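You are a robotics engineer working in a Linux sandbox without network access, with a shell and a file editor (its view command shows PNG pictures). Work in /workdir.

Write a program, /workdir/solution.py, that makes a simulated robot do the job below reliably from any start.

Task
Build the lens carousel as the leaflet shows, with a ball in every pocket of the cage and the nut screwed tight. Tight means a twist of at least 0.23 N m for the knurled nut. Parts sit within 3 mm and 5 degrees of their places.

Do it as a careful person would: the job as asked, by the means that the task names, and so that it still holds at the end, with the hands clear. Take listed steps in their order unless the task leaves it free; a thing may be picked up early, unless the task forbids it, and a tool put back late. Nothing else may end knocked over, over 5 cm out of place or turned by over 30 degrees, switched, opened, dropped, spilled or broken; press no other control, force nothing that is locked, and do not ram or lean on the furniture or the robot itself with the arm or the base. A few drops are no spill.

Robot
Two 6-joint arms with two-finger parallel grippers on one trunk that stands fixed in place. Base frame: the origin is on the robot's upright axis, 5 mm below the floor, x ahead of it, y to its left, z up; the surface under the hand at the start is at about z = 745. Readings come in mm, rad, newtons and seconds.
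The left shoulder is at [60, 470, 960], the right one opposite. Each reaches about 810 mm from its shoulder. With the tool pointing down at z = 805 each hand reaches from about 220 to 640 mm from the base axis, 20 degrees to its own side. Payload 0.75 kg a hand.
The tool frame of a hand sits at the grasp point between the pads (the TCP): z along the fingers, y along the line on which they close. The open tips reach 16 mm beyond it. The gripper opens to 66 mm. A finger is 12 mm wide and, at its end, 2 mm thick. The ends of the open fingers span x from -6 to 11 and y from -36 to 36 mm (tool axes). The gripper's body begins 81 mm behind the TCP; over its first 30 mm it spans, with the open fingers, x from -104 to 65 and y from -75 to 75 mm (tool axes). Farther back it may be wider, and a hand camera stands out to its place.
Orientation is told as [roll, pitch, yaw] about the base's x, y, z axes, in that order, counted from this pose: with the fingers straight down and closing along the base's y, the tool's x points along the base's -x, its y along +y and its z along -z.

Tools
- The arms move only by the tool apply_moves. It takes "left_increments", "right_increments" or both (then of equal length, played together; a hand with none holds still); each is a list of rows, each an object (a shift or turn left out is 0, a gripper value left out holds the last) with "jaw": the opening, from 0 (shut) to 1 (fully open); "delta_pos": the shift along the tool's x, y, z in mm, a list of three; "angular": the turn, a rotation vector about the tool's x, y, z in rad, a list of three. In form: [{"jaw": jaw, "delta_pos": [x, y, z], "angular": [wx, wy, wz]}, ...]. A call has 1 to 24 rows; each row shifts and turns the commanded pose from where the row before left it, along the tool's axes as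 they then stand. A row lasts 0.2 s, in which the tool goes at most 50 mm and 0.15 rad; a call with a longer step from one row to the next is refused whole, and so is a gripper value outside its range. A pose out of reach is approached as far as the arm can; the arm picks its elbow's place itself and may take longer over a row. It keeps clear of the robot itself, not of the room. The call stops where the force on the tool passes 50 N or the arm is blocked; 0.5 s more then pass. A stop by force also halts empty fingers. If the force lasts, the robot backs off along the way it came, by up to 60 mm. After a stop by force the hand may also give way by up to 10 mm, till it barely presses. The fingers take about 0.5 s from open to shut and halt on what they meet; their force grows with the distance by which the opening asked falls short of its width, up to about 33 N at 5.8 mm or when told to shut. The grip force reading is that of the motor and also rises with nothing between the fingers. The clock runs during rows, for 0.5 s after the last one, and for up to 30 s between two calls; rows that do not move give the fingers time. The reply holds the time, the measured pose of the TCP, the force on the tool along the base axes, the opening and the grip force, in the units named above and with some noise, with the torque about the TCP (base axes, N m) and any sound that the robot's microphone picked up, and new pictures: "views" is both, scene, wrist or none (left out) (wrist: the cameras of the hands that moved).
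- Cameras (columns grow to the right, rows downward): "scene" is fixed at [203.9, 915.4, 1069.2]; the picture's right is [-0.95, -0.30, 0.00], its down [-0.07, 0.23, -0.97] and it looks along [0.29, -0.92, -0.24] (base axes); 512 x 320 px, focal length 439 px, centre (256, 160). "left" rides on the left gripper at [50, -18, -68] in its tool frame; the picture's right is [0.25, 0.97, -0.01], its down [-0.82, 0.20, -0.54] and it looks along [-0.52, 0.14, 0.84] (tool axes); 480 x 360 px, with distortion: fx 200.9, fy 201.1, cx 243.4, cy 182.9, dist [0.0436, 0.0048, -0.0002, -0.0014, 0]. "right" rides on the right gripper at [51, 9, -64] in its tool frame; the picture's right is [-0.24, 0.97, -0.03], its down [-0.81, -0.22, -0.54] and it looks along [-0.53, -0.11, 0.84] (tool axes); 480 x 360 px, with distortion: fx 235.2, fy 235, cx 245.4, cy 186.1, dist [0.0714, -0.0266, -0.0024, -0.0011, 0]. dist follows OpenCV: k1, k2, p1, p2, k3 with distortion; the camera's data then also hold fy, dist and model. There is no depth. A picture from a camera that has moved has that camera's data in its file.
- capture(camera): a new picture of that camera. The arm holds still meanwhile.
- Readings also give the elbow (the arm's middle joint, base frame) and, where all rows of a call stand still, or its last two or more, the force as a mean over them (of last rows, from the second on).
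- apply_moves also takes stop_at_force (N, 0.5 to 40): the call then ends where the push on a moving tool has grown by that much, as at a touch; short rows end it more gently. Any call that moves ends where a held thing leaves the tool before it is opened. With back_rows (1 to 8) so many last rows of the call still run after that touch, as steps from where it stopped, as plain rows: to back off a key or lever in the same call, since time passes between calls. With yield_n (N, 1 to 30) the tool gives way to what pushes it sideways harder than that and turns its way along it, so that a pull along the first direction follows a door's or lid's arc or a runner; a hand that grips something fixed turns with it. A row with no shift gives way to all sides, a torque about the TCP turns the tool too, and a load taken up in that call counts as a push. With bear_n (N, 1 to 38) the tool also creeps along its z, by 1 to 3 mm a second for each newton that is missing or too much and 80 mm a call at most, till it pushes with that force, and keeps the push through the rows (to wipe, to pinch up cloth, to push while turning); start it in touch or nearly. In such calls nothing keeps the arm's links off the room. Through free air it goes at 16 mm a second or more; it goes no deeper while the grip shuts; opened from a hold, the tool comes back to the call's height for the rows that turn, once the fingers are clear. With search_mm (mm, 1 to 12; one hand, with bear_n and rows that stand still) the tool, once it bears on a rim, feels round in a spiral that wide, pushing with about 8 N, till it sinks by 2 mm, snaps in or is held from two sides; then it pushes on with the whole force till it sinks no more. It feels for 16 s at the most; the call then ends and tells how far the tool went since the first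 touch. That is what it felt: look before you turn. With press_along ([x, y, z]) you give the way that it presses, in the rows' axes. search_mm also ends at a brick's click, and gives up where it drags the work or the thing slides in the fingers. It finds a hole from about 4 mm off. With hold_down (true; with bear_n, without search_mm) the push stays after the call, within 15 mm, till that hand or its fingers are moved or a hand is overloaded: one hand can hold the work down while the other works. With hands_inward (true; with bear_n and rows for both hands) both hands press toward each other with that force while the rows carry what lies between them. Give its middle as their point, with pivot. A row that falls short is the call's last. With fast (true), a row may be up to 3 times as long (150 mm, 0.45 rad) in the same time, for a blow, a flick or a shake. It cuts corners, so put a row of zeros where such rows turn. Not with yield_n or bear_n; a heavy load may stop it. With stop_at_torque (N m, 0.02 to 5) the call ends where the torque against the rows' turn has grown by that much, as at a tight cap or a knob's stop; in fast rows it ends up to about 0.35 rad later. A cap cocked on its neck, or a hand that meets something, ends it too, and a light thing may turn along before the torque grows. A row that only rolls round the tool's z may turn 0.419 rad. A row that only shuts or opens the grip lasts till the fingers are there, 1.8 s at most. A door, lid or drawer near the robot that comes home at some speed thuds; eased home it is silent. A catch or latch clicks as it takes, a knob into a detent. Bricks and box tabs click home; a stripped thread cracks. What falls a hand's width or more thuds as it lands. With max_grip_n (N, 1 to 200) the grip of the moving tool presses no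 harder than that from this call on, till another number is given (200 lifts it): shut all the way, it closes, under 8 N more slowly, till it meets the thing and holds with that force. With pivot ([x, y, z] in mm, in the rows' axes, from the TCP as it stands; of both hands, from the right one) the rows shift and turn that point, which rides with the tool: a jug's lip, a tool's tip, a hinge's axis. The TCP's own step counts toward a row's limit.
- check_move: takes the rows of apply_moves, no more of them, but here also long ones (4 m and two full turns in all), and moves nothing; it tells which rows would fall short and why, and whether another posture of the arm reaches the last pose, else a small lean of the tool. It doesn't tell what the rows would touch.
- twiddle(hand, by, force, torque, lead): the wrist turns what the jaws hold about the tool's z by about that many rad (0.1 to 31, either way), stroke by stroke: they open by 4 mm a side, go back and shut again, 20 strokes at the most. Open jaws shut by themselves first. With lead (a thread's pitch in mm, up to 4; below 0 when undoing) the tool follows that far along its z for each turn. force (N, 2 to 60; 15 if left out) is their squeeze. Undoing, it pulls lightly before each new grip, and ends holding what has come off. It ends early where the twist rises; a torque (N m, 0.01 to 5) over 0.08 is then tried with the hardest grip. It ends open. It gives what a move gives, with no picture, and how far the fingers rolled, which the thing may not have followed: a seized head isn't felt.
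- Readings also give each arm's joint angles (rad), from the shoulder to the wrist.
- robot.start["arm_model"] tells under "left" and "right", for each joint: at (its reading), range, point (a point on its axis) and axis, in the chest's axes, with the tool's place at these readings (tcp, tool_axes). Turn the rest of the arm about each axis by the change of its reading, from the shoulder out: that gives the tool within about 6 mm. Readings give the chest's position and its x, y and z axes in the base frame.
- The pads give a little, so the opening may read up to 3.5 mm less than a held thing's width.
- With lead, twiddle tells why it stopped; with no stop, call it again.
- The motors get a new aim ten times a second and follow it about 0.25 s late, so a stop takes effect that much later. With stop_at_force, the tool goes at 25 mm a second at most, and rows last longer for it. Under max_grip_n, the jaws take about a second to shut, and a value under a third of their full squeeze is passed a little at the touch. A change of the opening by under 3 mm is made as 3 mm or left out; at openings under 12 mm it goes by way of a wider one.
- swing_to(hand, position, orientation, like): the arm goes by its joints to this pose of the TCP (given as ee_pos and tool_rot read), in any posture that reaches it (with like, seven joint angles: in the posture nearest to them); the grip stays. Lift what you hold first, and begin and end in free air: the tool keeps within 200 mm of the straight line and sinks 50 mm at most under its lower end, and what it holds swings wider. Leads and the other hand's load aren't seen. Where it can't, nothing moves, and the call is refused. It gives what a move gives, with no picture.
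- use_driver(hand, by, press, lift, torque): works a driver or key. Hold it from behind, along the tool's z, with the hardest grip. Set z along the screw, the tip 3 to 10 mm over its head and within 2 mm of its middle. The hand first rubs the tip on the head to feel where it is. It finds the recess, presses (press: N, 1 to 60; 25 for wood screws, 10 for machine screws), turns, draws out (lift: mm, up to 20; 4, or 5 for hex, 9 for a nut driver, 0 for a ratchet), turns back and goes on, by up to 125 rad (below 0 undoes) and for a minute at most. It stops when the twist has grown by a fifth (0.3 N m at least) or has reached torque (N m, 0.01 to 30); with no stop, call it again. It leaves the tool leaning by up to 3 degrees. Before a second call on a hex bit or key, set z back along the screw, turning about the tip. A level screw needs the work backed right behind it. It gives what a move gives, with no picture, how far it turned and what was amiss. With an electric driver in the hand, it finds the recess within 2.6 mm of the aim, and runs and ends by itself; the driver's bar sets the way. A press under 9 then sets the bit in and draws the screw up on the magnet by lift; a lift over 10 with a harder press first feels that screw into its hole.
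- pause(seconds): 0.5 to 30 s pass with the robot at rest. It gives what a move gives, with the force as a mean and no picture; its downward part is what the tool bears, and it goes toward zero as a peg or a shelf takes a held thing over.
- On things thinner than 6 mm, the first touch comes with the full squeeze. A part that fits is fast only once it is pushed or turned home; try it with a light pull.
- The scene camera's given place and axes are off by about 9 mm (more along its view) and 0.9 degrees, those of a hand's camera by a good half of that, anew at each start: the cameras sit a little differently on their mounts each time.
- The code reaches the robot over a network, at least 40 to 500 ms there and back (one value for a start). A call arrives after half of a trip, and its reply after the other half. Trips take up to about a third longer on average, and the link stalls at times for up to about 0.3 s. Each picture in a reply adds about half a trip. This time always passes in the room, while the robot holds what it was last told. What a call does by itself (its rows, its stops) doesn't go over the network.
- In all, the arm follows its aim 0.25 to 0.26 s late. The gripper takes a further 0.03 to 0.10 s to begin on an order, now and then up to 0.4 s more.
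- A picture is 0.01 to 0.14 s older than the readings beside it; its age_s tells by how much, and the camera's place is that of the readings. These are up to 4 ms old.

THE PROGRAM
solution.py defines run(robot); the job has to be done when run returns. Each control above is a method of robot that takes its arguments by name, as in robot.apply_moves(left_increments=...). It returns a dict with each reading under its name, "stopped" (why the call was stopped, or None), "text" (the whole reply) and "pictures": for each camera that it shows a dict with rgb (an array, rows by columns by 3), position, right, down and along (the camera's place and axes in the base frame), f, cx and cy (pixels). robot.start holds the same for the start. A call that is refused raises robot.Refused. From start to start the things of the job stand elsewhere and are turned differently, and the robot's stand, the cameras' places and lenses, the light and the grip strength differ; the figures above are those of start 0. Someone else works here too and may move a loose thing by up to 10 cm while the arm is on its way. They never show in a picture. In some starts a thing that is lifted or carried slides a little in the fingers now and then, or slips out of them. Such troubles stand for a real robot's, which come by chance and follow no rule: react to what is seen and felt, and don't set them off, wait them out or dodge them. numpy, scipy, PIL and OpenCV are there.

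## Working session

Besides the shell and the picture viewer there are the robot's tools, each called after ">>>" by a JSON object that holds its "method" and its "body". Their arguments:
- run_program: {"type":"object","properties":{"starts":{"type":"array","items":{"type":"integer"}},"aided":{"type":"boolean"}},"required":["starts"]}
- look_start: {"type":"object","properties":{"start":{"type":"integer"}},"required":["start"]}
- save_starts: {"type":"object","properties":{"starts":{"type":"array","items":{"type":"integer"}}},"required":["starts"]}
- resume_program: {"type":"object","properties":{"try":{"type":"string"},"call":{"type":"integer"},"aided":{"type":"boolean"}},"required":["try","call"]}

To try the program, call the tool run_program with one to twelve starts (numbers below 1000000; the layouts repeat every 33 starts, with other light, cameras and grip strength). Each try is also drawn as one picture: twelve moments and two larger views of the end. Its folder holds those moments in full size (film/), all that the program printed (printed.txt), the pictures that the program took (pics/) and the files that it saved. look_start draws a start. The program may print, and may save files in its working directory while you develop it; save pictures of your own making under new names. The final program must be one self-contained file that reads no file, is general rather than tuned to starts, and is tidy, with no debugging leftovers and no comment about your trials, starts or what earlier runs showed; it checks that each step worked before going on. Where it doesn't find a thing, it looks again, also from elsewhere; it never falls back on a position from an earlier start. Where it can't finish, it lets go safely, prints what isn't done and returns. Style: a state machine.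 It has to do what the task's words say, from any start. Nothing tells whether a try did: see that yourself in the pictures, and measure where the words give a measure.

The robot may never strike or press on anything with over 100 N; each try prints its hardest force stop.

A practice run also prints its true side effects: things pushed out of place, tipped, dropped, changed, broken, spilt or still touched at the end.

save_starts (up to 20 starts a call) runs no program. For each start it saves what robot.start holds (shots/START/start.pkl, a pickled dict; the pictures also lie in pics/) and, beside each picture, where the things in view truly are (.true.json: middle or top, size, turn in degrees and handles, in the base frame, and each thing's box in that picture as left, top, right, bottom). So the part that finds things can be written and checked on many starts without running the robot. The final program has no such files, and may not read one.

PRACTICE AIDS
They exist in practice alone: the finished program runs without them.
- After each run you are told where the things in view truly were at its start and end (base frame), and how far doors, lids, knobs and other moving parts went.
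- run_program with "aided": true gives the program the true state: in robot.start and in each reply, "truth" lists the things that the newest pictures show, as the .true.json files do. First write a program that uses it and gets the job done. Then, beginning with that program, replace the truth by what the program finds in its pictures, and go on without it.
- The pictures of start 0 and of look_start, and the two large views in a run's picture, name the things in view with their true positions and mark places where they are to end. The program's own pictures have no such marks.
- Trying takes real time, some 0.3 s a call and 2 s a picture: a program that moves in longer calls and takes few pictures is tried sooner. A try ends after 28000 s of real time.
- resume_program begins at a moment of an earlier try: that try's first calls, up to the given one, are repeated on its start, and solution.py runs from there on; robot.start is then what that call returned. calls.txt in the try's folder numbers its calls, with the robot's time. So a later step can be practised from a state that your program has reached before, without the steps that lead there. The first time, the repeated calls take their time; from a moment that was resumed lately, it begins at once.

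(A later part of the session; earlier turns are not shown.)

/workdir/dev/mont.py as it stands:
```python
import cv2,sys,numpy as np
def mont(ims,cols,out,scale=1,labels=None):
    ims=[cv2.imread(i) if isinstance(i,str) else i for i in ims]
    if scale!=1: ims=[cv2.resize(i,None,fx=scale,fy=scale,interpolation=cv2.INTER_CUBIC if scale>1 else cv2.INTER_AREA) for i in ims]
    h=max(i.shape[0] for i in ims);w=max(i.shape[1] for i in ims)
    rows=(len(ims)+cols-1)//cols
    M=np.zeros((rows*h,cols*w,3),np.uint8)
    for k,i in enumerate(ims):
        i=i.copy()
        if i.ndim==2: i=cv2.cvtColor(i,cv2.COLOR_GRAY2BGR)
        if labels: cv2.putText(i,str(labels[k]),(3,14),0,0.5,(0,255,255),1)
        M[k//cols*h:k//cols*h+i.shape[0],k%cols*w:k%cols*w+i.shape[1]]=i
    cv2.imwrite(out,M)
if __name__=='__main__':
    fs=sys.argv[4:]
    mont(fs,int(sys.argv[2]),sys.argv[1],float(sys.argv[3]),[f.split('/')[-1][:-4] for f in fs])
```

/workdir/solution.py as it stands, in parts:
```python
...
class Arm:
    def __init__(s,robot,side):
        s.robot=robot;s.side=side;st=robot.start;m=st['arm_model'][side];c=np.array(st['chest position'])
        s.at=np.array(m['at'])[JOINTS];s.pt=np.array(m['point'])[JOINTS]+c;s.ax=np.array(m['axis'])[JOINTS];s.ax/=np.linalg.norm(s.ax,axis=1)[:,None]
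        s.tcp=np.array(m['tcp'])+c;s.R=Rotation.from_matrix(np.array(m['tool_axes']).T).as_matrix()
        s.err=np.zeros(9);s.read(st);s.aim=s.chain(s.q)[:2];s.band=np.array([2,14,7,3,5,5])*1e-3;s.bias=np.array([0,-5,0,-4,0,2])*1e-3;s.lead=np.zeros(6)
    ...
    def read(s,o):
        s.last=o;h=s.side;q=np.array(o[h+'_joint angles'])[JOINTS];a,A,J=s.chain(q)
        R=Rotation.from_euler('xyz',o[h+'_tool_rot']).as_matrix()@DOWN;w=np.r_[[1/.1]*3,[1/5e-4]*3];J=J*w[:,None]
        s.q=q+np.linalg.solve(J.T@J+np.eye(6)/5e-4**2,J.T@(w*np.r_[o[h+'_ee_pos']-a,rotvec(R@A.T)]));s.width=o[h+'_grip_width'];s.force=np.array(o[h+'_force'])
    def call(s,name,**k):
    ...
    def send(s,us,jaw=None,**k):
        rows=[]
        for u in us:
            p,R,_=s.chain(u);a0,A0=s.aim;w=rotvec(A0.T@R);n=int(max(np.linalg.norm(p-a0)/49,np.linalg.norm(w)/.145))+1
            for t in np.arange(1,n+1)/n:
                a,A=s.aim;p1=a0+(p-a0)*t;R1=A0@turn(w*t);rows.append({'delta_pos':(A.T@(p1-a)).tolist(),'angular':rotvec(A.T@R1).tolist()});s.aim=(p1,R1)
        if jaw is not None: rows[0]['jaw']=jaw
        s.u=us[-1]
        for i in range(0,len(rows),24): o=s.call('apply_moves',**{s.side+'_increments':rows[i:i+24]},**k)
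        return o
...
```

```bash
mkdir -p /workdir/src && cd /workdir && cat > src/a_arm.py <<'E'
"""Builds the lens carousel: race, bush, cage, nine balls, thrust disc, platter, washer and nut.

All lengths are in mm and all angles in rad. A hand's pose is that of the point between its
fingertips, corrected for the joint errors that the cameras reveal.
"""
from dataclasses import dataclass, field, replace

import cv2
import numpy as np
from scipy.spatial.transform import Rotation

UP = np.array([0.0, 0.0, 1.0])
FINGERS_DOWN = np.diag([-1.0, 1.0, -1.0])
TIP = np.array([2.0, 0.0, 16.0])
FULL_OPENING = 66.0
WRIST_TO_TIP = 216.0
WRIST_REACH = 594.0
JOINTS = [0, 1, 3, 4, 5, 6]
JOINT_PLAY = np.array([0.002, 0.013, 0.007, 0.003, 0.005, 0.005])


class Trouble(Exception):
    """A step did not work out; the state machine decides what to try next."""


# ---------------------------------------------------------------- geometry

def turn(vector):
    return cv2.Rodrigues(np.asarray(vector, float))[0]


def turn_vector(rotation):
    return Rotation.from_matrix(rotation).as_rotvec()


def attitude(heading, lean=0.0):
    """Fingers down, facing the heading, with the tips swung forward by the lean."""
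    return turn([0, 0, heading]) @ turn([0, -lean, 0]) @ FINGERS_DOWN


def direction(angle):
    return np.stack([np.cos(angle), np.sin(angle), np.zeros_like(angle)], -1)


def bearing(vector):
    return np.arctan2(vector[1], vector[0])


def flat(vector):
    """Horizontal length."""
    return np.hypot(vector[..., 0], vector[..., 1])


def at_height(point, z):
    return np.array([point[0], point[1], z], float)


def wrap(angle, period=2 * np.pi):
    return (angle + period / 2) % period - period / 2


def lattice(*axes):
    return np.stack(np.meshgrid(*axes, indexing="ij"), -1).reshape(-1, len(axes))


def robust_step(residuals, x, weight, width, stiffness, rest=0.0):
    """One Gauss-Newton step under a Cauchy loss, with springs that pull x toward rest."""
    r = residuals(x)
    jacobian = np.array([(residuals(x + d) - r) / 0.01 for d in 0.01 * np.eye(len(x))]).T
    w = weight / (width ** 2 + r ** 2)
    normal = jacobian.T @ (jacobian * w[:, None]) + np.diag(stiffness)
    return x - np.linalg.solve(normal, jacobian.T @ (w * r) + stiffness * (x - rest))


# ---------------------------------------------------------------- arms

class Arm:
    """One arm: its kinematics, its readings, and moves that make up for its soft joints."""

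    def __init__(self, robot, side):
        self.robot, self.side = robot, side
        self.sign = 1 if side == "left" else -1
        model, chest = robot.start["arm_model"][side], np.array(robot.start["chest position"])
        self.home = np.array(model["at"])[JOINTS]
        self.limits = np.array(model["range"])[JOINTS]
        self.points = np.array(model["point"])[JOINTS] + chest
        self.axes = np.array(model["axis"])[JOINTS]
        self.axes /= np.linalg.norm(self.axes, axis=1, keepdims=True)
        self.home_tcp = np.array(model["tcp"]) + chest
        self.home_axes = turn(turn_vector(np.array(model["tool_axes"]).T))
        self.shoulder = self.points[1]
        self.error = np.zeros(9)  # joint offsets in hundredths of a rad, then the stand's shift
        self.trim = np.zeros(6)  # what the command must exceed the goal by: shift, then turn
        self.flank = np.zeros(6)  # the side of its play that each joint was last driven to
        self.read(robot.start)
        self.command = self.chain(self.q)[:2]
        self.goal = self.pose()

    def chain(self, q):
        """TCP position, tool axes and Jacobian at the given joint angles."""
        rotation, shift, points, axes = np.eye(3), np.zeros(3), [], []
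        for point, axis, angle in zip(self.points, self.axes, q - self.home):
            points.append(rotation @ point + shift)
            axes.append(rotation @ axis)
            step = turn(axis * angle)
            shift = shift + rotation @ (point - step @ point)
            rotation = rotation @ step
        tcp = rotation @ self.home_tcp + shift
        jacobian = np.vstack([np.cross(axes, tcp - np.array(points)).T, np.array(axes).T])
        return tcp, rotation @ self.home_axes, jacobian

    def pose(self, q=None):
        tcp, axes, _ = self.chain((self.q if q is None else q) + self.error[:6] / 100)
        return tcp + self.error[6:] + axes @ TIP, axes

    @property
    def tip(self):
        return self.pose()[0]

    def solve(self, tip, axes, seed=None):
        """Joint readings at which the hand has this pose, or None if it is out of reach."""
        offsets = self.error[:6] / 100
        tcp = tip - self.error[6:] - axes @ TIP
        if seed is None:
            swing = bearing(tcp - self.shoulder)
            seed = np.array([swing, 0.5, 1.3, 0, 1.3, wrap(swing - bearing(-axes[:, 0]))])
        q = seed + offsets
        for _ in range(40):
            here, now, jacobian = self.chain(q)
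            step = np.linalg.lstsq(jacobian, np.r_[tcp - here, turn_vector(axes @ now.T)], rcond=None)[0]
            size = abs(step).max()
            if size < 1e-5:
                q = q - offsets
                inside = (q > self.limits[:, 0] + 0.04) & (q < self.limits[:, 1] - 0.04)
                return q if inside.all() else None
            q = q + step * min(1.0, 0.3 / size)
            q[2] = max(q[2], 0.25)
        return None

    def reaches(self, tip, axes):
        """Whether the pose is well within reach and away from the wrist's singularity."""
        wrist = tip - self.error[6:] - WRIST_TO_TIP * axes[:, 2] - self.shoulder
        if np.linalg.norm(wrist) > WRIST_REACH or flat(wrist) < 110:
            return False
        q = self.solve(tip, axes)
        return q is not None and q[4] > 0.2 and abs(q[3]) < 1.5

    def read(self, reply):
        """Takes over a reply; the finer TCP reading refines the rounded joint angles."""
        self.reply = reply
        q = np.array(self.reading("joint angles"))[JOINTS]
        tcp, axes, jacobian = self.chain(q)
        measured = Rotation.from_euler("xyz", self.reading("tool_rot")).as_matrix() @ FINGERS_DOWN
        weight = np.repeat([10.0, 2000.0], 3)
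        jacobian = jacobian * weight[:, None]
        gap = weight * np.r_[self.reading("ee_pos") - tcp, turn_vector(measured @ axes.T)]
        self.q = q + np.linalg.solve(jacobian.T @ jacobian + 4e6 * np.eye(6), jacobian.T @ gap)
        self.opening = self.reading("grip_width")

    def reading(self, name):
        return self.reply[f"{self.side}_{name}"]

    def play(self, rows, **options):
        """Plays rows and returns why they ended early, or None."""
        for first in range(0, len(rows), 24):
            self.read(self.robot.apply_moves(**{f"{self.side}_increments": rows[first:first + 24]}, **options))
            short = [key for key in self.reply if key.startswith(f"{self.side} hand ")]
            reason = self.reply["stopped"] or (short[0] if short else None)
            if reason:
                log('   stop', self.side, reason)  #D
                self.command = self.chain(self.q)[:2]
                return reason
        return None

    def rows_to(self, tcp, axes):
        """Rows that take the commanded pose to the given one."""
        origin, origin_axes = self.command
        swing = turn_vector(origin_axes.T @ axes)
        count = int(max(np.linalg.norm(tcp - origin) / 49, np.linalg.norm(swing) / 0.145)) + 1
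        rows = []
        for t in np.arange(1, count + 1) / count:
            here, now = self.command
            self.command = origin + (tcp - origin) * t, origin_axes @ turn(swing * t)
            rows.append({"delta_pos": (now.T @ (self.command[0] - here)).tolist(),
                         "angular": turn_vector(now.T @ self.command[1]).tolist()})
        return rows

    def move(self, tip, axes=None, step=35.0, learn=0.7, **options):
        """Moves the wrist along a straight line and learns from where the hand came to rest."""
        tip = np.array(tip, float)
        axes = self.goal[1] if axes is None else axes
        start, start_axes = self.pose()
        swing = turn_vector(axes @ start_axes.T)
        first, last = start - WRIST_TO_TIP * start_axes[:, 2], tip - WRIST_TO_TIP * axes[:, 2]
        count = int(max(np.linalg.norm(tip - start) / step, np.linalg.norm(swing) / 0.11)) + 1
        path = [self.q]
        for t in np.arange(1, count + 1) / count:
            now = turn(swing * t) @ start_axes
            path.append(self.solve(first + (last - first) * t + WRIST_TO_TIP * now[:, 2], now, path[-1]))
            if path[-1] is None:
                raise Trouble(f"the {self.side} hand cannot reach that far")
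        rows = []
        for before, q in zip(path, path[1:]):
            self.flank = np.clip(self.flank + (q - before) / 0.001, -1, 1)
            tcp, now, _ = self.chain(q + self.flank * JOINT_PLAY)
            rows += self.rows_to(tcp + self.trim[:3], turn(self.trim[3:]) @ now)
        self.goal = tip, axes
        reason = self.play(rows, **options)
        if reason:
            raise Trouble(reason)
        here, now = self.pose()
        log('   mv', self.side[0], tip, 'e', here - tip, 'trim', self.trim[:3], 'F', self.reading('force'), self.opening)  #D
        self.trim += learn * np.r_[np.clip(tip - here, -8, 8), turn_vector(axes @ now.T)]

    def settle(self, tip, sideways=1.0, upright=1.2, tries=6):
        """Repeats a move until the fingertips rest within the tolerances."""
        for _ in range(tries):
            miss = self.tip - tip
            if flat(miss) < sideways and abs(miss[2]) < upright:
                break
            self.move(tip, step=12, learn=0.35)
        return self.tip - tip

    def set_jaw(self, opening):
        self.play([{"jaw": float(np.clip(opening / FULL_OPENING, 0, 1))}])
E
cat > dev/head.py <<'E'


import pickle as _pk, time as _tm
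np.set_printoptions(precision=1, suppress=True, linewidth=200)
_LOG = open('log.txt', 'w'); _CALLS = []; _T = {}
def log(*a): print(*[round(float(x), 2) if isinstance(x, (float, np.floating)) else x for x in a], file=_LOG, flush=True)
def truth(n): return [(*map(int, t['centre'][:2]), int(t['foot_top_z'][0]) if t['tilt'] < 3 else int(t['centre'][2]), t['tilt'], int(t['yaw'])) for t in _T.get('t', []) if t['name'].endswith(n)]
class _Spy:
    def __init__(s, r): s._r = r; s.start = r.start; s.Refused = r.Refused; _CALLS.append(('start', {}, r.start))
    def __getattr__(s, n):
        def f(**k):
            o = getattr(s._r, n)(**k); _CALLS.append((n, k, {a: b for a, b in o.items() if a != 'text'}))
            if o.get('truth'): _T['t'] = o['truth']
            x = {a: b for a, b in o.items() if not a.startswith(('left_', 'right_', 'chest', 't', 'pict', 'stopped')) and 'joints allow' not in a and b}
            if x: log('   extra', x)
            if n == 'capture': log('   pic', len(_CALLS) - 1)
            return o
        return f
_run = run
def run(robot):
    t = _tm.time()
    try: _run(_Spy(robot))
    finally:
        log('real', _tm.time() - t, 'cpu', _tm.process_time()); _pk.dump(_CALLS, open('log.pkl', 'wb'))
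E
cat > dev/build.py <<'E'
# usage: build.py [final] [parts...]  -> solution.py (debug lines end in '#D'); also writes dev/sol.py for offline use
import sys,glob
a=sys.argv[1:];final='final' in a;a=[x for x in a if x!='final']
src='\n\n'.join(open(f).read() for f in (a or sorted(glob.glob('/workdir/src/[a-m]_*.py'))))
if final: out=''.join(l for l in src.splitlines(True) if not l.rstrip().endswith('#D'))
else: out=src+open('/workdir/dev/head.py').read()
open('/workdir/solution.py','w').write(out);print(len(out.splitlines()),'lines')
E
cat > src/x_survey.py <<'E'
SURVEY = [(280, 120, 980, -0.3, 0.0), (380, 40, 960, -0.9, 0.2), (440, 130, 950, -0.2, 0.3),
          (300, 270, 920, -0.7, 0.0), (450, 270, 990, 0.3, 0.1), (470, 330, 920, -0.2, 0.4),
          (260, 380, 970, 0.2, 0.0), (440, 430, 930, 0.5, 0.0), (450, 520, 980, -0.4, 0.2),
          (300, 530, 930, -0.1, 0.0)]
def run(robot):
    R, L = Arm(robot, 'right'), Arm(robot, 'left')
    L.move([300, 400, 980], attitude(-.3))
    for a, S in ((R, SURVEY), (L, SURVEY[::-1])):
        for x, y, z, h, l in S:
            a.move([x, y * a.sign, z], attitude(h * a.sign, l)); a.play([{}]); robot.capture(camera=a.side)
E
python dev/build.py src/a_arm.py src/x_survey.py; df -h /workdir | tail -1
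```

```text
261 lines
/dev/vda        252G  1.7G   80G   3% /
```

>>> {"method": "run_program", "body": {"starts": [33,34,35,36,37,38,39,40,41,42,43,44], "aided": true}}

```text
start 33: the program ran to its end; ended at 65 s after 61 calls; force stops 0; side effects: none; picture: runs/015_start33/film.png
truly, at the start (base frame, mm): spindle base middle [466.0, 14.0, 787.0], turned 78.0 degrees; grooved race middle [473.0, -181.0, 765.0], turned 76.0 degrees; bronze bush middle [389.0, -264.0, 776.0], turned 3.0 degrees; ball cage middle [518.0, -337.0, 761.0], turned 92.0 degrees; steel ball middle [323.0, 413.0, 767.0], turned -89.0 degrees; steel ball middle [565.0, 304.0, 762.0], turned 21.0 degrees; steel ball middle [325.0, 321.0, 767.0], turned -89.0 degrees; steel ball middle [396.0, 219.0, 762.0], turned 49.0 degrees; steel ball middle [344.0, 364.0, 762.0], turned 147.0 degrees; steel ball middle [554.0, 218.0, 762.0], turned -106.0 degrees; steel ball middle [507.0, 152.0, 753.0], turned 156.0 degrees; steel ball middle [560.0, 181.0, 762.0], turned 85.0 degrees; steel ball middle [332.0, 177.0, 762.0], turned 140.0 degrees; thrust disc middle [343.0, -159.0, 760.0], turned -17.0 degrees; acacia platter middle [460.0, 330.0, 767.0], turned -177.0 degrees; brass washer middle [344.0, -336.0, 763.0], turned 97.0 degrees
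truly, at the end (base frame, mm): spindle base middle [466.0, 14.0, 787.0], turned 78.0 degrees; grooved race middle [473.0, -181.0, 765.0], turned 76.0 degrees; bronze bush middle [389.0, -264.0, 776.0], turned 3.0 degrees; ball cage middle [518.0, -337.0, 761.0], turned 92.0 degrees; steel ball middle [323.0, 413.0, 767.0], turned -89.0 degrees; steel ball middle [565.0, 304.0, 762.0], turned 21.0 degrees; steel ball middle [325.0, 321.0, 767.0], turned -89.0 degrees; steel ball middle [396.0, 219.0, 762.0], turned 49.0 degrees; steel ball middle [344.0, 364.0, 762.0], turned 147.0 degrees; steel ball middle [554.0, 218.0, 762.0], turned -106.0 degrees; steel ball middle [507.0, 152.0, 753.0], turned 156.0 degrees; steel ball middle [560.0, 181.0, 762.0], turned 85.0 degrees; steel ball middle [332.0, 177.0, 762.0], turned 140.0 degrees; thrust disc middle [343.0, -159.0, 760.0], turned -17.0 degrees; acacia platter middle [460.0, 330.0, 767.0], turned -177.0 degrees; brass washer middle [344.0, -336.0, 763.0], turned 97.0 degrees

start 34: the program ran to its end; ended at 70 s after 61 calls; force stops 0; side effects: none; picture: runs/015_start34/film.png
truly, at the start (base frame, mm): spindle base middle [432.0, 71.0, 788.0], turned -33.0 degrees; grooved race middle [464.0, -134.0, 765.0], turned -96.0 degrees; bronze bush middle [280.0, -207.0, 776.0], turned -78.0 degrees; ball cage middle [318.0, -122.0, 760.0], turned -76.0 degrees; steel ball middle [333.0, 395.0, 762.0], turned -166.0 degrees; steel ball middle [481.0, 252.0, 762.0], turned 3.0 degrees; steel ball middle [568.0, 295.0, 762.0], turned 49.0 degrees; steel ball middle [359.0, 330.0, 762.0], turned 54.0 degrees; steel ball middle [323.0, 296.0, 762.0], turned 21.0 degrees; steel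 ball middle [374.0, 249.0, 762.0], turned -4.0 degrees; steel ball middle [546.0, 262.0, 762.0], turned 95.0 degrees; steel ball middle [537.0, 224.0, 762.0], turned -75.0 degrees; steel ball middle [449.0, 251.0, 762.0], turned -176.0 degrees; thrust disc middle [449.0, -287.0, 759.0], turned -113.0 degrees; acacia platter middle [463.0, 365.0, 767.0], turned -147.0 degrees; brass washer middle [329.0, -312.0, 762.0], turned -96.0 degrees
truly, at the end (base frame, mm): spindle base middle [432.0, 71.0, 788.0], turned -33.0 degrees; grooved race middle [464.0, -134.0, 765.0], turned -96.0 degrees; ball cage middle [318.0, -122.0, 760.0], turned -76.0 degrees; steel ball middle [333.0, 395.0, 762.0], turned -166.0 degrees; steel ball middle [481.0, 252.0, 762.0], turned 3.0 degrees; steel ball middle [568.0, 295.0, 762.0], turned 49.0 degrees; steel ball middle [359.0, 330.0, 762.0], turned 54.0 degrees; steel ball middle [323.0, 296.0, 762.0], turned 21.0 degrees; steel ball middle [374.0, 249.0, 762.0], turned -4.0 degrees; steel ball middle [546.0, 262.0, 762.0], turned 95.0 degrees; steel ball middle [537.0, 224.0, 762.0], turned -75.0 degrees; steel ball middle [449.0, 251.0, 762.0], turned -176.0 degrees; thrust disc middle [449.0, -287.0, 759.0], turned -113.0 degrees; acacia platter middle [463.0, 365.0, 767.0], turned -147.0 degrees; brass washer middle [329.0, -312.0, 762.0], turned -96.0 degrees; knurled nut middle [280.0, -336.0, 762.0], turned 19.0 degrees

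start 35: the program ran to its end; ended at 58 s after 61 calls; force stops 0; side effects: none; picture: runs/015_start35/film.png
truly, at the start (base frame, mm): spindle base middle [482.0, 102.0, 776.0], turned -79.0 degrees; grooved race middle [471.0, -108.0, 752.0], turned -93.0 degrees; bronze bush middle [363.0, -235.0, 764.0], turned -111.0 degrees; ball cage middle [471.0, -255.0, 748.0], turned 144.0 degrees; steel ball middle [342.0, 468.0, 749.0], turned -117.0 degrees; steel ball middle [478.0, 256.0, 749.0], turned -35.0 degrees; steel ball middle [601.0, 266.0, 740.0], turned -152.0 degrees; steel ball middle [579.0, 372.0, 749.0], turned -147.0 degrees; steel ball middle [306.0, 271.0, 749.0], turned -160.0 degrees; steel ball middle [334.0, 224.0, 749.0], turned -90.0 degrees; steel ball middle [573.0, 278.0, 749.0], turned -98.0 degrees; steel ball middle [419.0, 252.0, 749.0], turned 154.0 degrees; steel ball middle [385.0, 252.0, 749.0], turned 51.0 degrees; thrust disc middle [324.0, -107.0, 747.0], turned -175.0 degrees; acacia platter middle [473.0, 382.0, 754.0], turned -89.0 degrees; brass washer middle [357.0, -294.0, 750.0], turned 62.0 degrees
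truly, at the end (base frame, mm): spindle base middle [482.0, 102.0, 776.0], turned -79.0 degrees; grooved race middle [471.0, -108.0, 752.0], turned -93.0 degrees; bronze bush middle [363.0, -235.0, 764.0], turned -111.0 degrees; ball cage middle [471.0, -255.0, 748.0], turned 144.0 degrees; steel ball middle [342.0, 468.0, 749.0], turned -117.0 degrees; steel ball middle [478.0, 256.0, 749.0], turned -35.0 degrees; steel ball middle [601.0, 266.0, 740.0], turned -152.0 degrees; steel ball middle [306.0, 271.0, 749.0], turned -160.0 degrees; steel ball middle [334.0, 224.0, 749.0], turned -90.0 degrees; steel ball middle [573.0, 278.0, 749.0], turned -98.0 degrees; steel ball middle [419.0, 252.0, 749.0], turned 154.0 degrees; steel ball middle [385.0, 252.0, 749.0], turned 51.0 degrees; thrust disc middle [324.0, -107.0, 747.0], turned -175.0 degrees; acacia platter middle [473.0, 382.0, 754.0], turned -89.0 degrees; brass washer middle [357.0, -294.0, 750.0], turned 62.0 degrees; knurled nut middle [317.0, -203.0, 749.0], turned 174.0 degrees

start 36: the program ran to its end; ended at 79 s after 61 calls; force stops 0; side effects: none; picture: runs/015_start36/film.png
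truly, at the start (base frame, mm): spindle base middle [491.0, -1.0, 792.0], turned -42.0 degrees; grooved race middle [503.0, -212.0, 769.0], turned 112.0 degrees; bronze bush middle [288.0, -279.0, 781.0], turned 93.0 degrees; ball cage middle [553.0, -420.0, 765.0], turned -12.0 degrees; steel ball middle [352.0, 418.0, 766.0], turned 60.0 degrees; steel ball middle [386.0, 341.0, 766.0], turned -50.0 degrees; steel ball middle [367.0, 288.0, 766.0], turned 128.0 degrees; steel ball middle [320.0, 172.0, 766.0], turned 137.0 degrees; steel ball middle [365.0, 260.0, 766.0], turned -177.0 degrees; steel ball middle [382.0, 179.0, 766.0], turned 4.0 degrees; steel ball middle [345.0, 221.0, 766.0], turned -139.0 degrees; steel ball middle [523.0, 137.0, 766.0], turned 158.0 degrees; steel ball middle [624.0, 217.0, 757.0], turned -67.0 degrees; thrust disc middle [363.0, -194.0, 764.0], turned 7.0 degrees; acacia platter middle [491.0, 286.0, 771.0], turned -90.0 degrees; brass washer middle [377.0, -380.0, 767.0], turned -75.0 degrees
truly, at the end (base frame, mm): spindle base middle [491.0, -1.0, 792.0], turned -42.0 degrees; grooved race middle [503.0, -212.0, 769.0], turned 112.0 degrees; bronze bush middle [288.0, -279.0, 781.0], turned 93.0 degrees; ball cage middle [553.0, -420.0, 765.0], turned -12.0 degrees; steel ball middle [352.0, 418.0, 766.0], turned 60.0 degrees; steel ball middle [386.0, 341.0, 766.0], turned -50.0 degrees; steel ball middle [367.0, 288.0, 766.0], turned 128.0 degrees; steel ball middle [320.0, 172.0, 766.0], turned 137.0 degrees; steel ball middle [365.0, 260.0, 766.0], turned -177.0 degrees; steel ball middle [382.0, 179.0, 766.0], turned 4.0 degrees; steel ball middle [345.0, 221.0, 766.0], turned -139.0 degrees; steel ball middle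 [523.0, 137.0, 766.0], turned 158.0 degrees; steel ball middle [624.0, 217.0, 757.0], turned -67.0 degrees; thrust disc middle [363.0, -194.0, 764.0], turned 7.0 degrees; acacia platter middle [491.0, 286.0, 771.0], turned -90.0 degrees; brass washer middle [377.0, -380.0, 767.0], turned -75.0 degrees

start 37: the program ran to its end; ended at 75 s after 61 calls; force stops 0; side effects: none; picture: runs/015_start37/film.png
truly, at the start (base frame, mm): spindle base middle [428.0, -30.0, 782.0], turned -87.0 degrees; grooved race middle [438.0, -224.0, 760.0], turned 79.0 degrees; bronze bush middle [307.0, -267.0, 771.0], turned 121.0 degrees; ball cage middle [422.0, -400.0, 756.0], turned 171.0 degrees; steel ball middle [398.0, 155.0, 758.0], turned 91.0 degrees; steel ball middle [562.0, 79.0, 758.0], turned -178.0 degrees; steel ball middle [360.0, 240.0, 758.0], turned 33.0 degrees; steel ball middle [591.0, 200.0, 758.0], turned 92.0 degrees; steel ball middle [342.0, 135.0, 758.0], turned -36.0 degrees; steel ball middle [428.0, 121.0, 763.0], turned -21.0 degrees; steel ball middle [374.0, 314.0, 762.0], turned -175.0 degrees; steel ball middle [431.0, 222.0, 758.0], turned -41.0 degrees; steel ball middle [364.0, 205.0, 758.0], turned 61.0 degrees; thrust disc middle [317.0, -166.0, 755.0], turned 32.0 degrees; acacia platter middle [549.0, 339.0, 762.0], turned 133.0 degrees; brass washer middle [269.0, -334.0, 758.0], turned -103.0 degrees
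truly, at the end (base frame, mm): spindle base middle [428.0, -30.0, 782.0], turned -87.0 degrees; grooved race middle [438.0, -224.0, 760.0], turned 79.0 degrees; bronze bush middle [307.0, -267.0, 771.0], turned 121.0 degrees; ball cage middle [422.0, -400.0, 756.0], turned 171.0 degrees; steel ball middle [398.0, 155.0, 758.0], turned 91.0 degrees; steel ball middle [562.0, 79.0, 758.0], turned -178.0 degrees; steel ball middle [360.0, 240.0, 758.0], turned 33.0 degrees; steel ball middle [591.0, 200.0, 758.0], turned 92.0 degrees; steel ball middle [342.0, 135.0, 758.0], turned -36.0 degrees; steel ball middle [428.0, 121.0, 763.0], turned -21.0 degrees; steel ball middle [374.0, 314.0, 762.0], turned -175.0 degrees; steel ball middle [431.0, 222.0, 758.0], turned -41.0 degrees; steel ball middle [364.0, 205.0, 758.0], turned 61.0 degrees; thrust disc middle [317.0, -166.0, 755.0], turned 32.0 degrees; acacia platter middle [549.0, 339.0, 762.0], turned 133.0 degrees; brass washer middle [269.0, -334.0, 758.0], turned -103.0 degrees

start 38: the program ran to its end; ended at 72 s after 61 calls; force stops 0; side effects: none; picture: runs/015_start38/film.png
truly, at the start (base frame, mm): spindle base middle [420.0, 128.0, 784.0], turned -75.0 degrees; grooved race middle [507.0, -56.0, 762.0], turned 76.0 degrees; bronze bush middle [300.0, -242.0, 764.0], turned 152.0 degrees; ball cage middle [518.0, -193.0, 758.0], turned -152.0 degrees; steel ball middle [295.0, 497.0, 759.0], turned 140.0 degrees; steel ball middle [259.0, 453.0, 759.0], turned 65.0 degrees; steel ball middle [299.0, 387.0, 759.0], turned -18.0 degrees; steel ball middle [315.0, 362.0, 759.0], turned -86.0 degrees; steel ball middle [294.0, 293.0, 759.0], turned 155.0 degrees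; steel ball middle [527.0, 395.0, 759.0], turned 115.0 degrees; steel ball middle [287.0, 257.0, 759.0], turned -105.0 degrees; steel ball middle [509.0, 330.0, 759.0], turned -49.0 degrees; steel ball middle [419.0, 242.0, 750.0], turned -55.0 degrees; thrust disc middle [372.0, -62.0, 757.0], turned -84.0 degrees; acacia platter middle [413.0, 422.0, 764.0], turned -4.0 degrees; brass washer middle [412.0, -235.0, 760.0], turned -102.0 degrees
truly, at the end (base frame, mm): spindle base middle [420.0, 128.0, 784.0], turned -75.0 degrees; grooved race middle [507.0, -56.0, 762.0], turned 76.0 degrees; bronze bush middle [300.0, -242.0, 764.0], turned 152.0 degrees; ball cage middle [518.0, -193.0, 758.0], turned -152.0 degrees; steel ball middle [295.0, 497.0, 759.0], turned 140.0 degrees; steel ball middle [259.0, 453.0, 759.0], turned 65.0 degrees; steel ball middle [299.0, 387.0, 759.0], turned -18.0 degrees; steel ball middle [315.0, 362.0, 759.0], turned -86.0 degrees; steel ball middle [294.0, 293.0, 759.0], turned 155.0 degrees; steel ball middle [527.0, 395.0, 759.0], turned 115.0 degrees; steel ball middle [287.0, 257.0, 759.0], turned -105.0 degrees; steel ball middle [509.0, 330.0, 759.0], turned -49.0 degrees; steel ball middle [419.0, 242.0, 750.0], turned -55.0 degrees; thrust disc middle [372.0, -62.0, 757.0], turned -84.0 degrees; acacia platter middle [413.0, 422.0, 764.0], turned -4.0 degrees; brass washer middle [412.0, -235.0, 760.0], turned -102.0 degrees

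start 39: the program ran to its end; ended at 66 s after 61 calls; force stops 0; side effects: none; picture: runs/015_start39/film.png
truly, at the start (base frame, mm): spindle base middle [450.0, 158.0, 774.0], turned -90.0 degrees; grooved race middle [494.0, -42.0, 753.0], turned -95.0 degrees; bronze bush middle [309.0, -179.0, 764.0], turned 125.0 degrees; ball cage middle [539.0, -235.0, 749.0], turned -18.0 degrees; steel ball middle [317.0, 513.0, 750.0], turned 149.0 degrees; steel ball middle [347.0, 363.0, 750.0], turned -108.0 degrees; steel ball middle [311.0, 409.0, 750.0], turned 111.0 degrees; steel ball middle [329.0, 383.0, 750.0], turned -2.0 degrees; steel ball middle [338.0, 326.0, 750.0], turned -92.0 degrees; steel ball middle [370.0, 300.0, 750.0], turned -105.0 degrees; steel ball middle [494.0, 345.0, 750.0], turned -21.0 degrees; steel ball middle [453.0, 345.0, 750.0], turned -23.0 degrees; steel ball middle [580.0, 411.0, 742.0], turned 21.0 degrees; thrust disc middle [362.0, -35.0, 748.0], turned 62.0 degrees; acacia platter middle [443.0, 461.0, 755.0], turned -49.0 degrees; brass washer middle [385.0, -204.0, 751.0], turned -72.0 degrees
truly, at the end (base frame, mm): spindle base middle [450.0, 158.0, 774.0], turned -90.0 degrees; grooved race middle [494.0, -42.0, 753.0], turned -95.0 degrees; bronze bush middle [309.0, -179.0, 764.0], turned 125.0 degrees; ball cage middle [539.0, -235.0, 749.0], turned -18.0 degrees; steel ball middle [317.0, 513.0, 750.0], turned 149.0 degrees; steel ball middle [347.0, 363.0, 750.0], turned -108.0 degrees; steel ball middle [311.0, 409.0, 750.0], turned 111.0 degrees; steel ball middle [329.0, 383.0, 750.0], turned -2.0 degrees; steel ball middle [338.0, 326.0, 750.0], turned -92.0 degrees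; steel ball middle [370.0, 300.0, 750.0], turned -105.0 degrees; steel ball middle [494.0, 345.0, 750.0], turned -21.0 degrees; steel ball middle [453.0, 345.0, 750.0], turned -23.0 degrees; steel ball middle [580.0, 411.0, 742.0], turned 21.0 degrees; thrust disc middle [362.0, -35.0, 748.0], turned 62.0 degrees; acacia platter middle [443.0, 461.0, 755.0], turned -49.0 degrees; brass washer middle [385.0, -204.0, 751.0], turned -72.0 degrees

start 40: the program ran to its end; ended at 62 s after 61 calls; force stops 0; side effects: none; picture: runs/015_start40/film.png
truly, at the start (base frame, mm): spindle base middle [419.0, 118.0, 787.0], turned -99.0 degrees; grooved race middle [471.0, -68.0, 765.0], turned -88.0 degrees; bronze bush middle [328.0, -205.0, 776.0], turned 110.0 degrees; ball cage middle [579.0, -258.0, 760.0], turned -2.0 degrees; steel ball middle [383.0, 496.0, 762.0], turned 109.0 degrees; steel ball middle [553.0, 335.0, 762.0], turned -115.0 degrees; steel ball middle [323.0, 441.0, 762.0], turned 2.0 degrees; steel ball middle [339.0, 363.0, 762.0], turned 141.0 degrees; steel ball middle [304.0, 305.0, 762.0], turned 54.0 degrees; steel ball middle [371.0, 285.0, 762.0], turned -19.0 degrees; steel ball middle [487.0, 280.0, 762.0], turned -142.0 degrees; steel ball middle [437.0, 251.0, 762.0], turned -7.0 degrees; steel ball middle [547.0, 282.0, 762.0], turned 104.0 degrees; thrust disc middle [340.0, -113.0, 759.0], turned 123.0 degrees; acacia platter middle [451.0, 407.0, 767.0], turned -64.0 degrees; brass washer middle [425.0, -277.0, 762.0], turned -67.0 degrees
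truly, at the end (base frame, mm): spindle base middle [419.0, 118.0, 787.0], turned -99.0 degrees; grooved race middle [471.0, -68.0, 765.0], turned -88.0 degrees; bronze bush middle [328.0, -205.0, 776.0], turned 110.0 degrees; ball cage middle [579.0, -258.0, 760.0], turned -2.0 degrees; steel ball middle [383.0, 496.0, 762.0], turned 109.0 degrees; steel ball middle [553.0, 335.0, 762.0], turned -115.0 degrees; steel ball middle [323.0, 441.0, 762.0], turned 2.0 degrees; steel ball middle [339.0, 363.0, 762.0], turned 141.0 degrees; steel ball middle [304.0, 305.0, 762.0], turned 54.0 degrees; steel ball middle [371.0, 285.0, 762.0], turned -19.0 degrees; steel ball middle [487.0, 280.0, 762.0], turned -142.0 degrees; steel ball middle [437.0, 251.0, 762.0], turned -7.0 degrees; steel ball middle [547.0, 282.0, 762.0], turned 104.0 degrees; thrust disc middle [340.0, -113.0, 759.0], turned 123.0 degrees; acacia platter middle [451.0, 407.0, 767.0], turned -64.0 degrees; platter board middle [424.0, 387.0, 753.0], turned -97.0 degrees

start 41: the program ran to its end; ended at 65 s after 61 calls; force stops 0; side effects: none; picture: runs/015_start41/film.png
truly, at the start (base frame, mm): spindle base middle [429.0, 242.0, 791.0], turned -87.0 degrees; grooved race middle [498.0, 36.0, 769.0], turned -96.0 degrees; bronze bush middle [278.0, -69.0, 771.0], turned 54.0 degrees; ball cage middle [558.0, -137.0, 765.0], turned 46.0 degrees; steel ball middle [285.0, 508.0, 766.0], turned 17.0 degrees; steel ball middle [279.0, 472.0, 766.0], turned 0.0 degrees; steel ball middle [502.0, 462.0, 766.0], turned -168.0 degrees; steel ball middle [416.0, 378.0, 772.0], turned 5.0 degrees; steel ball middle [290.0, 435.0, 766.0], turned -6.0 degrees; steel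 ball middle [317.0, 351.0, 766.0], turned -92.0 degrees; steel ball middle [501.0, 395.0, 766.0], turned -163.0 degrees; steel ball middle [363.0, 372.0, 772.0], turned -89.0 degrees; thrust disc middle [360.0, 26.0, 764.0], turned -21.0 degrees; acacia platter middle [395.0, 505.0, 771.0], turned -142.0 degrees; brass washer middle [400.0, -143.0, 767.0], turned -106.0 degrees; knurled nut middle [312.0, -81.0, 766.0], turned 79.0 degrees
truly, at the end (base frame, mm): spindle base middle [429.0, 242.0, 791.0], turned -87.0 degrees; grooved race middle [498.0, 36.0, 769.0], turned -96.0 degrees; bronze bush middle [278.0, -69.0, 771.0], turned 54.0 degrees; ball cage middle [558.0, -137.0, 765.0], turned 46.0 degrees; steel ball middle [502.0, 462.0, 766.0], turned -168.0 degrees; steel ball middle [416.0, 378.0, 772.0], turned 5.0 degrees; steel ball middle [277.0, 374.0, 766.0], turned 45.0 degrees; steel ball middle [317.0, 351.0, 766.0], turned -92.0 degrees; steel ball middle [363.0, 372.0, 772.0], turned -89.0 degrees; thrust disc middle [360.0, 26.0, 764.0], turned -21.0 degrees; acacia platter middle [395.0, 505.0, 771.0], turned -142.0 degrees; brass washer middle [400.0, -143.0, 767.0], turned -106.0 degrees; knurled nut middle [312.0, -81.0, 766.0], turned 79.0 degrees; bearing board middle [431.0, -37.0, 761.0], turned -86.0 degrees; carousel leaflet middle [686.0, 236.0, 882.0], turned -75.0 degrees; platter board middle [372.0, 484.0, 758.0], turned -90.0 degrees

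start 42: the program ran to its end; ended at 70 s after 61 calls; force stops 0; side effects: none; picture: runs/015_start42/film.png
truly, at the start (base frame, mm): spindle base middle [515.0, 72.0, 790.0], turned -80.0 degrees; grooved race middle [559.0, -153.0, 768.0], turned 85.0 degrees; bronze bush middle [353.0, -200.0, 779.0], turned 69.0 degrees; ball cage middle [427.0, -116.0, 763.0], turned -112.0 degrees; steel ball middle [334.0, 421.0, 765.0], turned -90.0 degrees; steel ball middle [357.0, 405.0, 765.0], turned 68.0 degrees; steel ball middle [345.0, 324.0, 765.0], turned -68.0 degrees; steel ball middle [341.0, 258.0, 771.0], turned -27.0 degrees; steel ball middle [598.0, 248.0, 765.0], turned 133.0 degrees; steel ball middle [563.0, 255.0, 765.0], turned -23.0 degrees; steel ball middle [475.0, 210.0, 765.0], turned 107.0 degrees; steel ball middle [624.0, 318.0, 755.0], turned 157.0 degrees; steel ball middle [593.0, 376.0, 765.0], turned -22.0 degrees; thrust disc middle [570.0, -344.0, 762.0], turned 6.0 degrees; acacia platter middle [480.0, 359.0, 770.0], turned -40.0 degrees; brass washer middle [407.0, -301.0, 765.0], turned -120.0 degrees
truly, at the end (base frame, mm): spindle base middle [515.0, 72.0, 790.0], turned -80.0 degrees; grooved race middle [559.0, -153.0, 768.0], turned 85.0 degrees; bronze bush middle [353.0, -200.0, 779.0], turned 69.0 degrees; ball cage middle [427.0, -116.0, 763.0], turned -112.0 degrees; steel ball middle [334.0, 421.0, 765.0], turned -90.0 degrees; steel ball middle [357.0, 405.0, 765.0], turned 68.0 degrees; steel ball middle [345.0, 324.0, 765.0], turned -68.0 degrees; steel ball middle [341.0, 258.0, 771.0], turned -27.0 degrees; steel ball middle [598.0, 248.0, 765.0], turned 133.0 degrees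; steel ball middle [563.0, 255.0, 765.0], turned -23.0 degrees; steel ball middle [475.0, 210.0, 765.0], turned 107.0 degrees; steel ball middle [624.0, 318.0, 755.0], turned 157.0 degrees; steel ball middle [593.0, 376.0, 765.0], turned -22.0 degrees; thrust disc middle [570.0, -344.0, 762.0], turned 6.0 degrees; acacia platter middle [480.0, 359.0, 770.0], turned -40.0 degrees; brass washer middle [407.0, -301.0, 765.0], turned -120.0 degrees

start 43: the program ran to its end; ended at 60 s after 61 calls; force stops 0; side effects: none; picture: runs/015_start43/film.png
truly, at the start (base frame, mm): spindle base middle [433.0, 92.0, 779.0], turned -85.0 degrees; grooved race middle [484.0, -109.0, 756.0], turned 91.0 degrees; bronze bush middle [296.0, -315.0, 767.0], turned -61.0 degrees; ball cage middle [549.0, -293.0, 752.0], turned 27.0 degrees; steel ball middle [304.0, 450.0, 758.0], turned -92.0 degrees; steel ball middle [287.0, 393.0, 753.0], turned 30.0 degrees; steel ball middle [291.0, 276.0, 753.0], turned 50.0 degrees; steel ball middle [312.0, 232.0, 753.0], turned -159.0 degrees; steel ball middle [331.0, 305.0, 753.0], turned -98.0 degrees; steel ball middle [548.0, 228.0, 753.0], turned -12.0 degrees; steel ball middle [379.0, 242.0, 753.0], turned 176.0 degrees; steel ball middle [319.0, 346.0, 753.0], turned 46.0 degrees; steel ball middle [487.0, 245.0, 753.0], turned -28.0 degrees; thrust disc middle [343.0, -119.0, 751.0], turned 40.0 degrees; acacia platter middle [441.0, 356.0, 758.0], turned -70.0 degrees; brass washer middle [382.0, -298.0, 754.0], turned 97.0 degrees
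truly, at the end (base frame, mm): spindle base middle [433.0, 92.0, 779.0], turned -85.0 degrees; grooved race middle [484.0, -109.0, 756.0], turned 91.0 degrees; bronze bush middle [296.0, -315.0, 767.0], turned -61.0 degrees; ball cage middle [549.0, -293.0, 752.0], turned 27.0 degrees; steel ball middle [304.0, 450.0, 758.0], turned -92.0 degrees; steel ball middle [287.0, 393.0, 753.0], turned 30.0 degrees; steel ball middle [291.0, 276.0, 753.0], turned 50.0 degrees; steel ball middle [312.0, 232.0, 753.0], turned -159.0 degrees; steel ball middle [331.0, 305.0, 753.0], turned -98.0 degrees; steel ball middle [548.0, 228.0, 753.0], turned -12.0 degrees; steel ball middle [379.0, 242.0, 753.0], turned 176.0 degrees; steel ball middle [319.0, 346.0, 753.0], turned 46.0 degrees; steel ball middle [487.0, 245.0, 753.0], turned -28.0 degrees; thrust disc middle [343.0, -119.0, 751.0], turned 40.0 degrees; acacia platter middle [441.0, 356.0, 758.0], turned -70.0 degrees; brass washer middle [382.0, -298.0, 754.0], turned 97.0 degrees

start 44: the program ran to its end; ended at 78 s after 61 calls; force stops 0; side effects: none; picture: runs/015_start44/film.png
truly, at the start (base frame, mm): spindle base middle [480.0, 181.0, 777.0], turned -103.0 degrees; grooved race middle [571.0, -16.0, 757.0], turned -108.0 degrees; bronze bush middle [381.0, -169.0, 767.0], turned 59.0 degrees; ball cage middle [541.0, -142.0, 752.0], turned -174.0 degrees; steel ball middle [315.0, 554.0, 758.0], turned -85.0 degrees; steel ball middle [319.0, 511.0, 758.0], turned -85.0 degrees; steel ball middle [587.0, 337.0, 745.0], turned -100.0 degrees; steel ball middle [396.0, 586.0, 754.0], turned 125.0 degrees; steel ball middle [460.0, 368.0, 754.0], turned -72.0 degrees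; steel ball middle [345.0, 334.0, 754.0], turned 14.0 degrees; steel ball middle [428.0, 360.0, 759.0], turned 47.0 degrees; steel ball middle [524.0, 361.0, 759.0], turned 80.0 degrees; steel ball middle [578.0, 408.0, 745.0], turned -54.0 degrees; thrust disc middle [445.0, 15.0, 752.0], turned 74.0 degrees; acacia platter middle [450.0, 485.0, 758.0], turned -29.0 degrees; brass washer middle [435.0, -152.0, 754.0], turned -92.0 degrees
truly, at the end (base frame, mm): spindle base middle [480.0, 181.0, 777.0], turned -103.0 degrees; grooved race middle [571.0, -16.0, 757.0], turned -108.0 degrees; bronze bush middle [381.0, -169.0, 767.0], turned 59.0 degrees; ball cage middle [541.0, -142.0, 752.0], turned -174.0 degrees; steel ball middle [315.0, 554.0, 758.0], turned -85.0 degrees; steel ball middle [319.0, 511.0, 758.0], turned -85.0 degrees; steel ball middle [587.0, 337.0, 745.0], turned -100.0 degrees; steel ball middle [396.0, 586.0, 754.0], turned 125.0 degrees; steel ball middle [460.0, 368.0, 754.0], turned -72.0 degrees; steel ball middle [345.0, 334.0, 754.0], turned 14.0 degrees; steel ball middle [428.0, 360.0, 759.0], turned 47.0 degrees; steel ball middle [524.0, 361.0, 759.0], turned 80.0 degrees; steel ball middle [578.0, 408.0, 745.0], turned -54.0 degrees; thrust disc middle [445.0, 15.0, 752.0], turned 74.0 degrees; acacia platter middle [450.0, 485.0, 758.0], turned -29.0 degrees; knurled nut middle [347.0, -52.0, 745.0], turned -95.0 degrees
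```

```bash
cd /workdir
head -30 runs/015_start37/log.txt | grep mv | cut -c1-150; python dev/mont.py tmp/m.png 5 .6 $(ls runs/015_start40/pics/*.png | tail -n +4)
```

```text
   mv l [300. 400. 980.] e [-2.4  0.6  1.6] trim [0. 0. 0.] F [2.7, -1.6, 1.2] 66.1
   mv r [ 280. -120.  980.] e [ 0.1 -1.3  0. ] trim [0. 0. 0.] F [1.4, 4.5, 1.7] 66.1
   mv r [380. -40. 960.] e [ 0.7 -0.7 -5.7] trim [-0.1  0.9 -0. ] F [-2.9, -3.3, -1.3] 66.1
   mv r [ 440. -130.  950.] e [-0.3  3.2 -0.6] trim [-0.5  1.4  4. ] F [3.6, 4.1, 0.8] 66.1
   mv r [ 300. -270.  920.] e [-0.5  1.3  6.2] trim [-0.3 -0.8  4.4] F [2.4, 1.4, -0.2] 66.1
   mv r [ 450. -270.  990.] e [-3.2 -1.3 -3.7] trim [ 0.1 -1.8  0.1] F [-3.8, -2.5, -0.9] 66.1
   mv r [ 470. -330.  920.] e [ 0.9 -0.9 -0.5] trim [ 2.3 -0.9  2.7] F [4.5, 1.9, -0.4] 66.1
   mv r [ 260. -380.  970.] e [2.  0.4 3.6] trim [ 1.6 -0.2  3.1] F [2.0, 0.3, 0.2] 66.1
   mv r [ 440. -430.  930.] e [-2.5 -1.9  0.8] trim [ 0.2 -0.5  0.6] F [-2.8, -0.5, -0.6] 66.1
   mv r [ 450. -520.  980.] e [ 2.9  0.9 -4.8] trim [2.  0.8 0.1] F [1.2, -0.1, -2.5] 66.1
   mv r [ 300. -530.  930.] e [0.5 3.7 2.6] trim [-0.1  0.2  3.4] F [2.4, -1.2, -0.1] 66.1
   mv l [300. 530. 930.] e [ 2.7 -4.7 -4.9] trim [ 1.7 -0.4 -1.1] F [0.2, 0.7, 1.3] 66.1
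   mv l [450. 520. 980.] e [-2.9  3.1 -3.8] trim [-0.2  2.9  2.3] F [-3.8, -0.9, -1.2] 66.1
   mv l [440. 430. 930.] e [-0.7 -0.7  0.5] trim [1.9 0.7 5. ] F [-4.0, 0.5, -0.8] 66.1
   mv l [260. 380. 970.] e [0.  1.2 4.4] trim [2.4 1.2 4.7] F [2.8, -1.1, 0.4] 66.1
   mv l [470. 330. 920.] e [-0.1 -0.7 -2.2] trim [2.3 0.3 1.6] F [-3.8, 0.4, 0.4] 66.1
```

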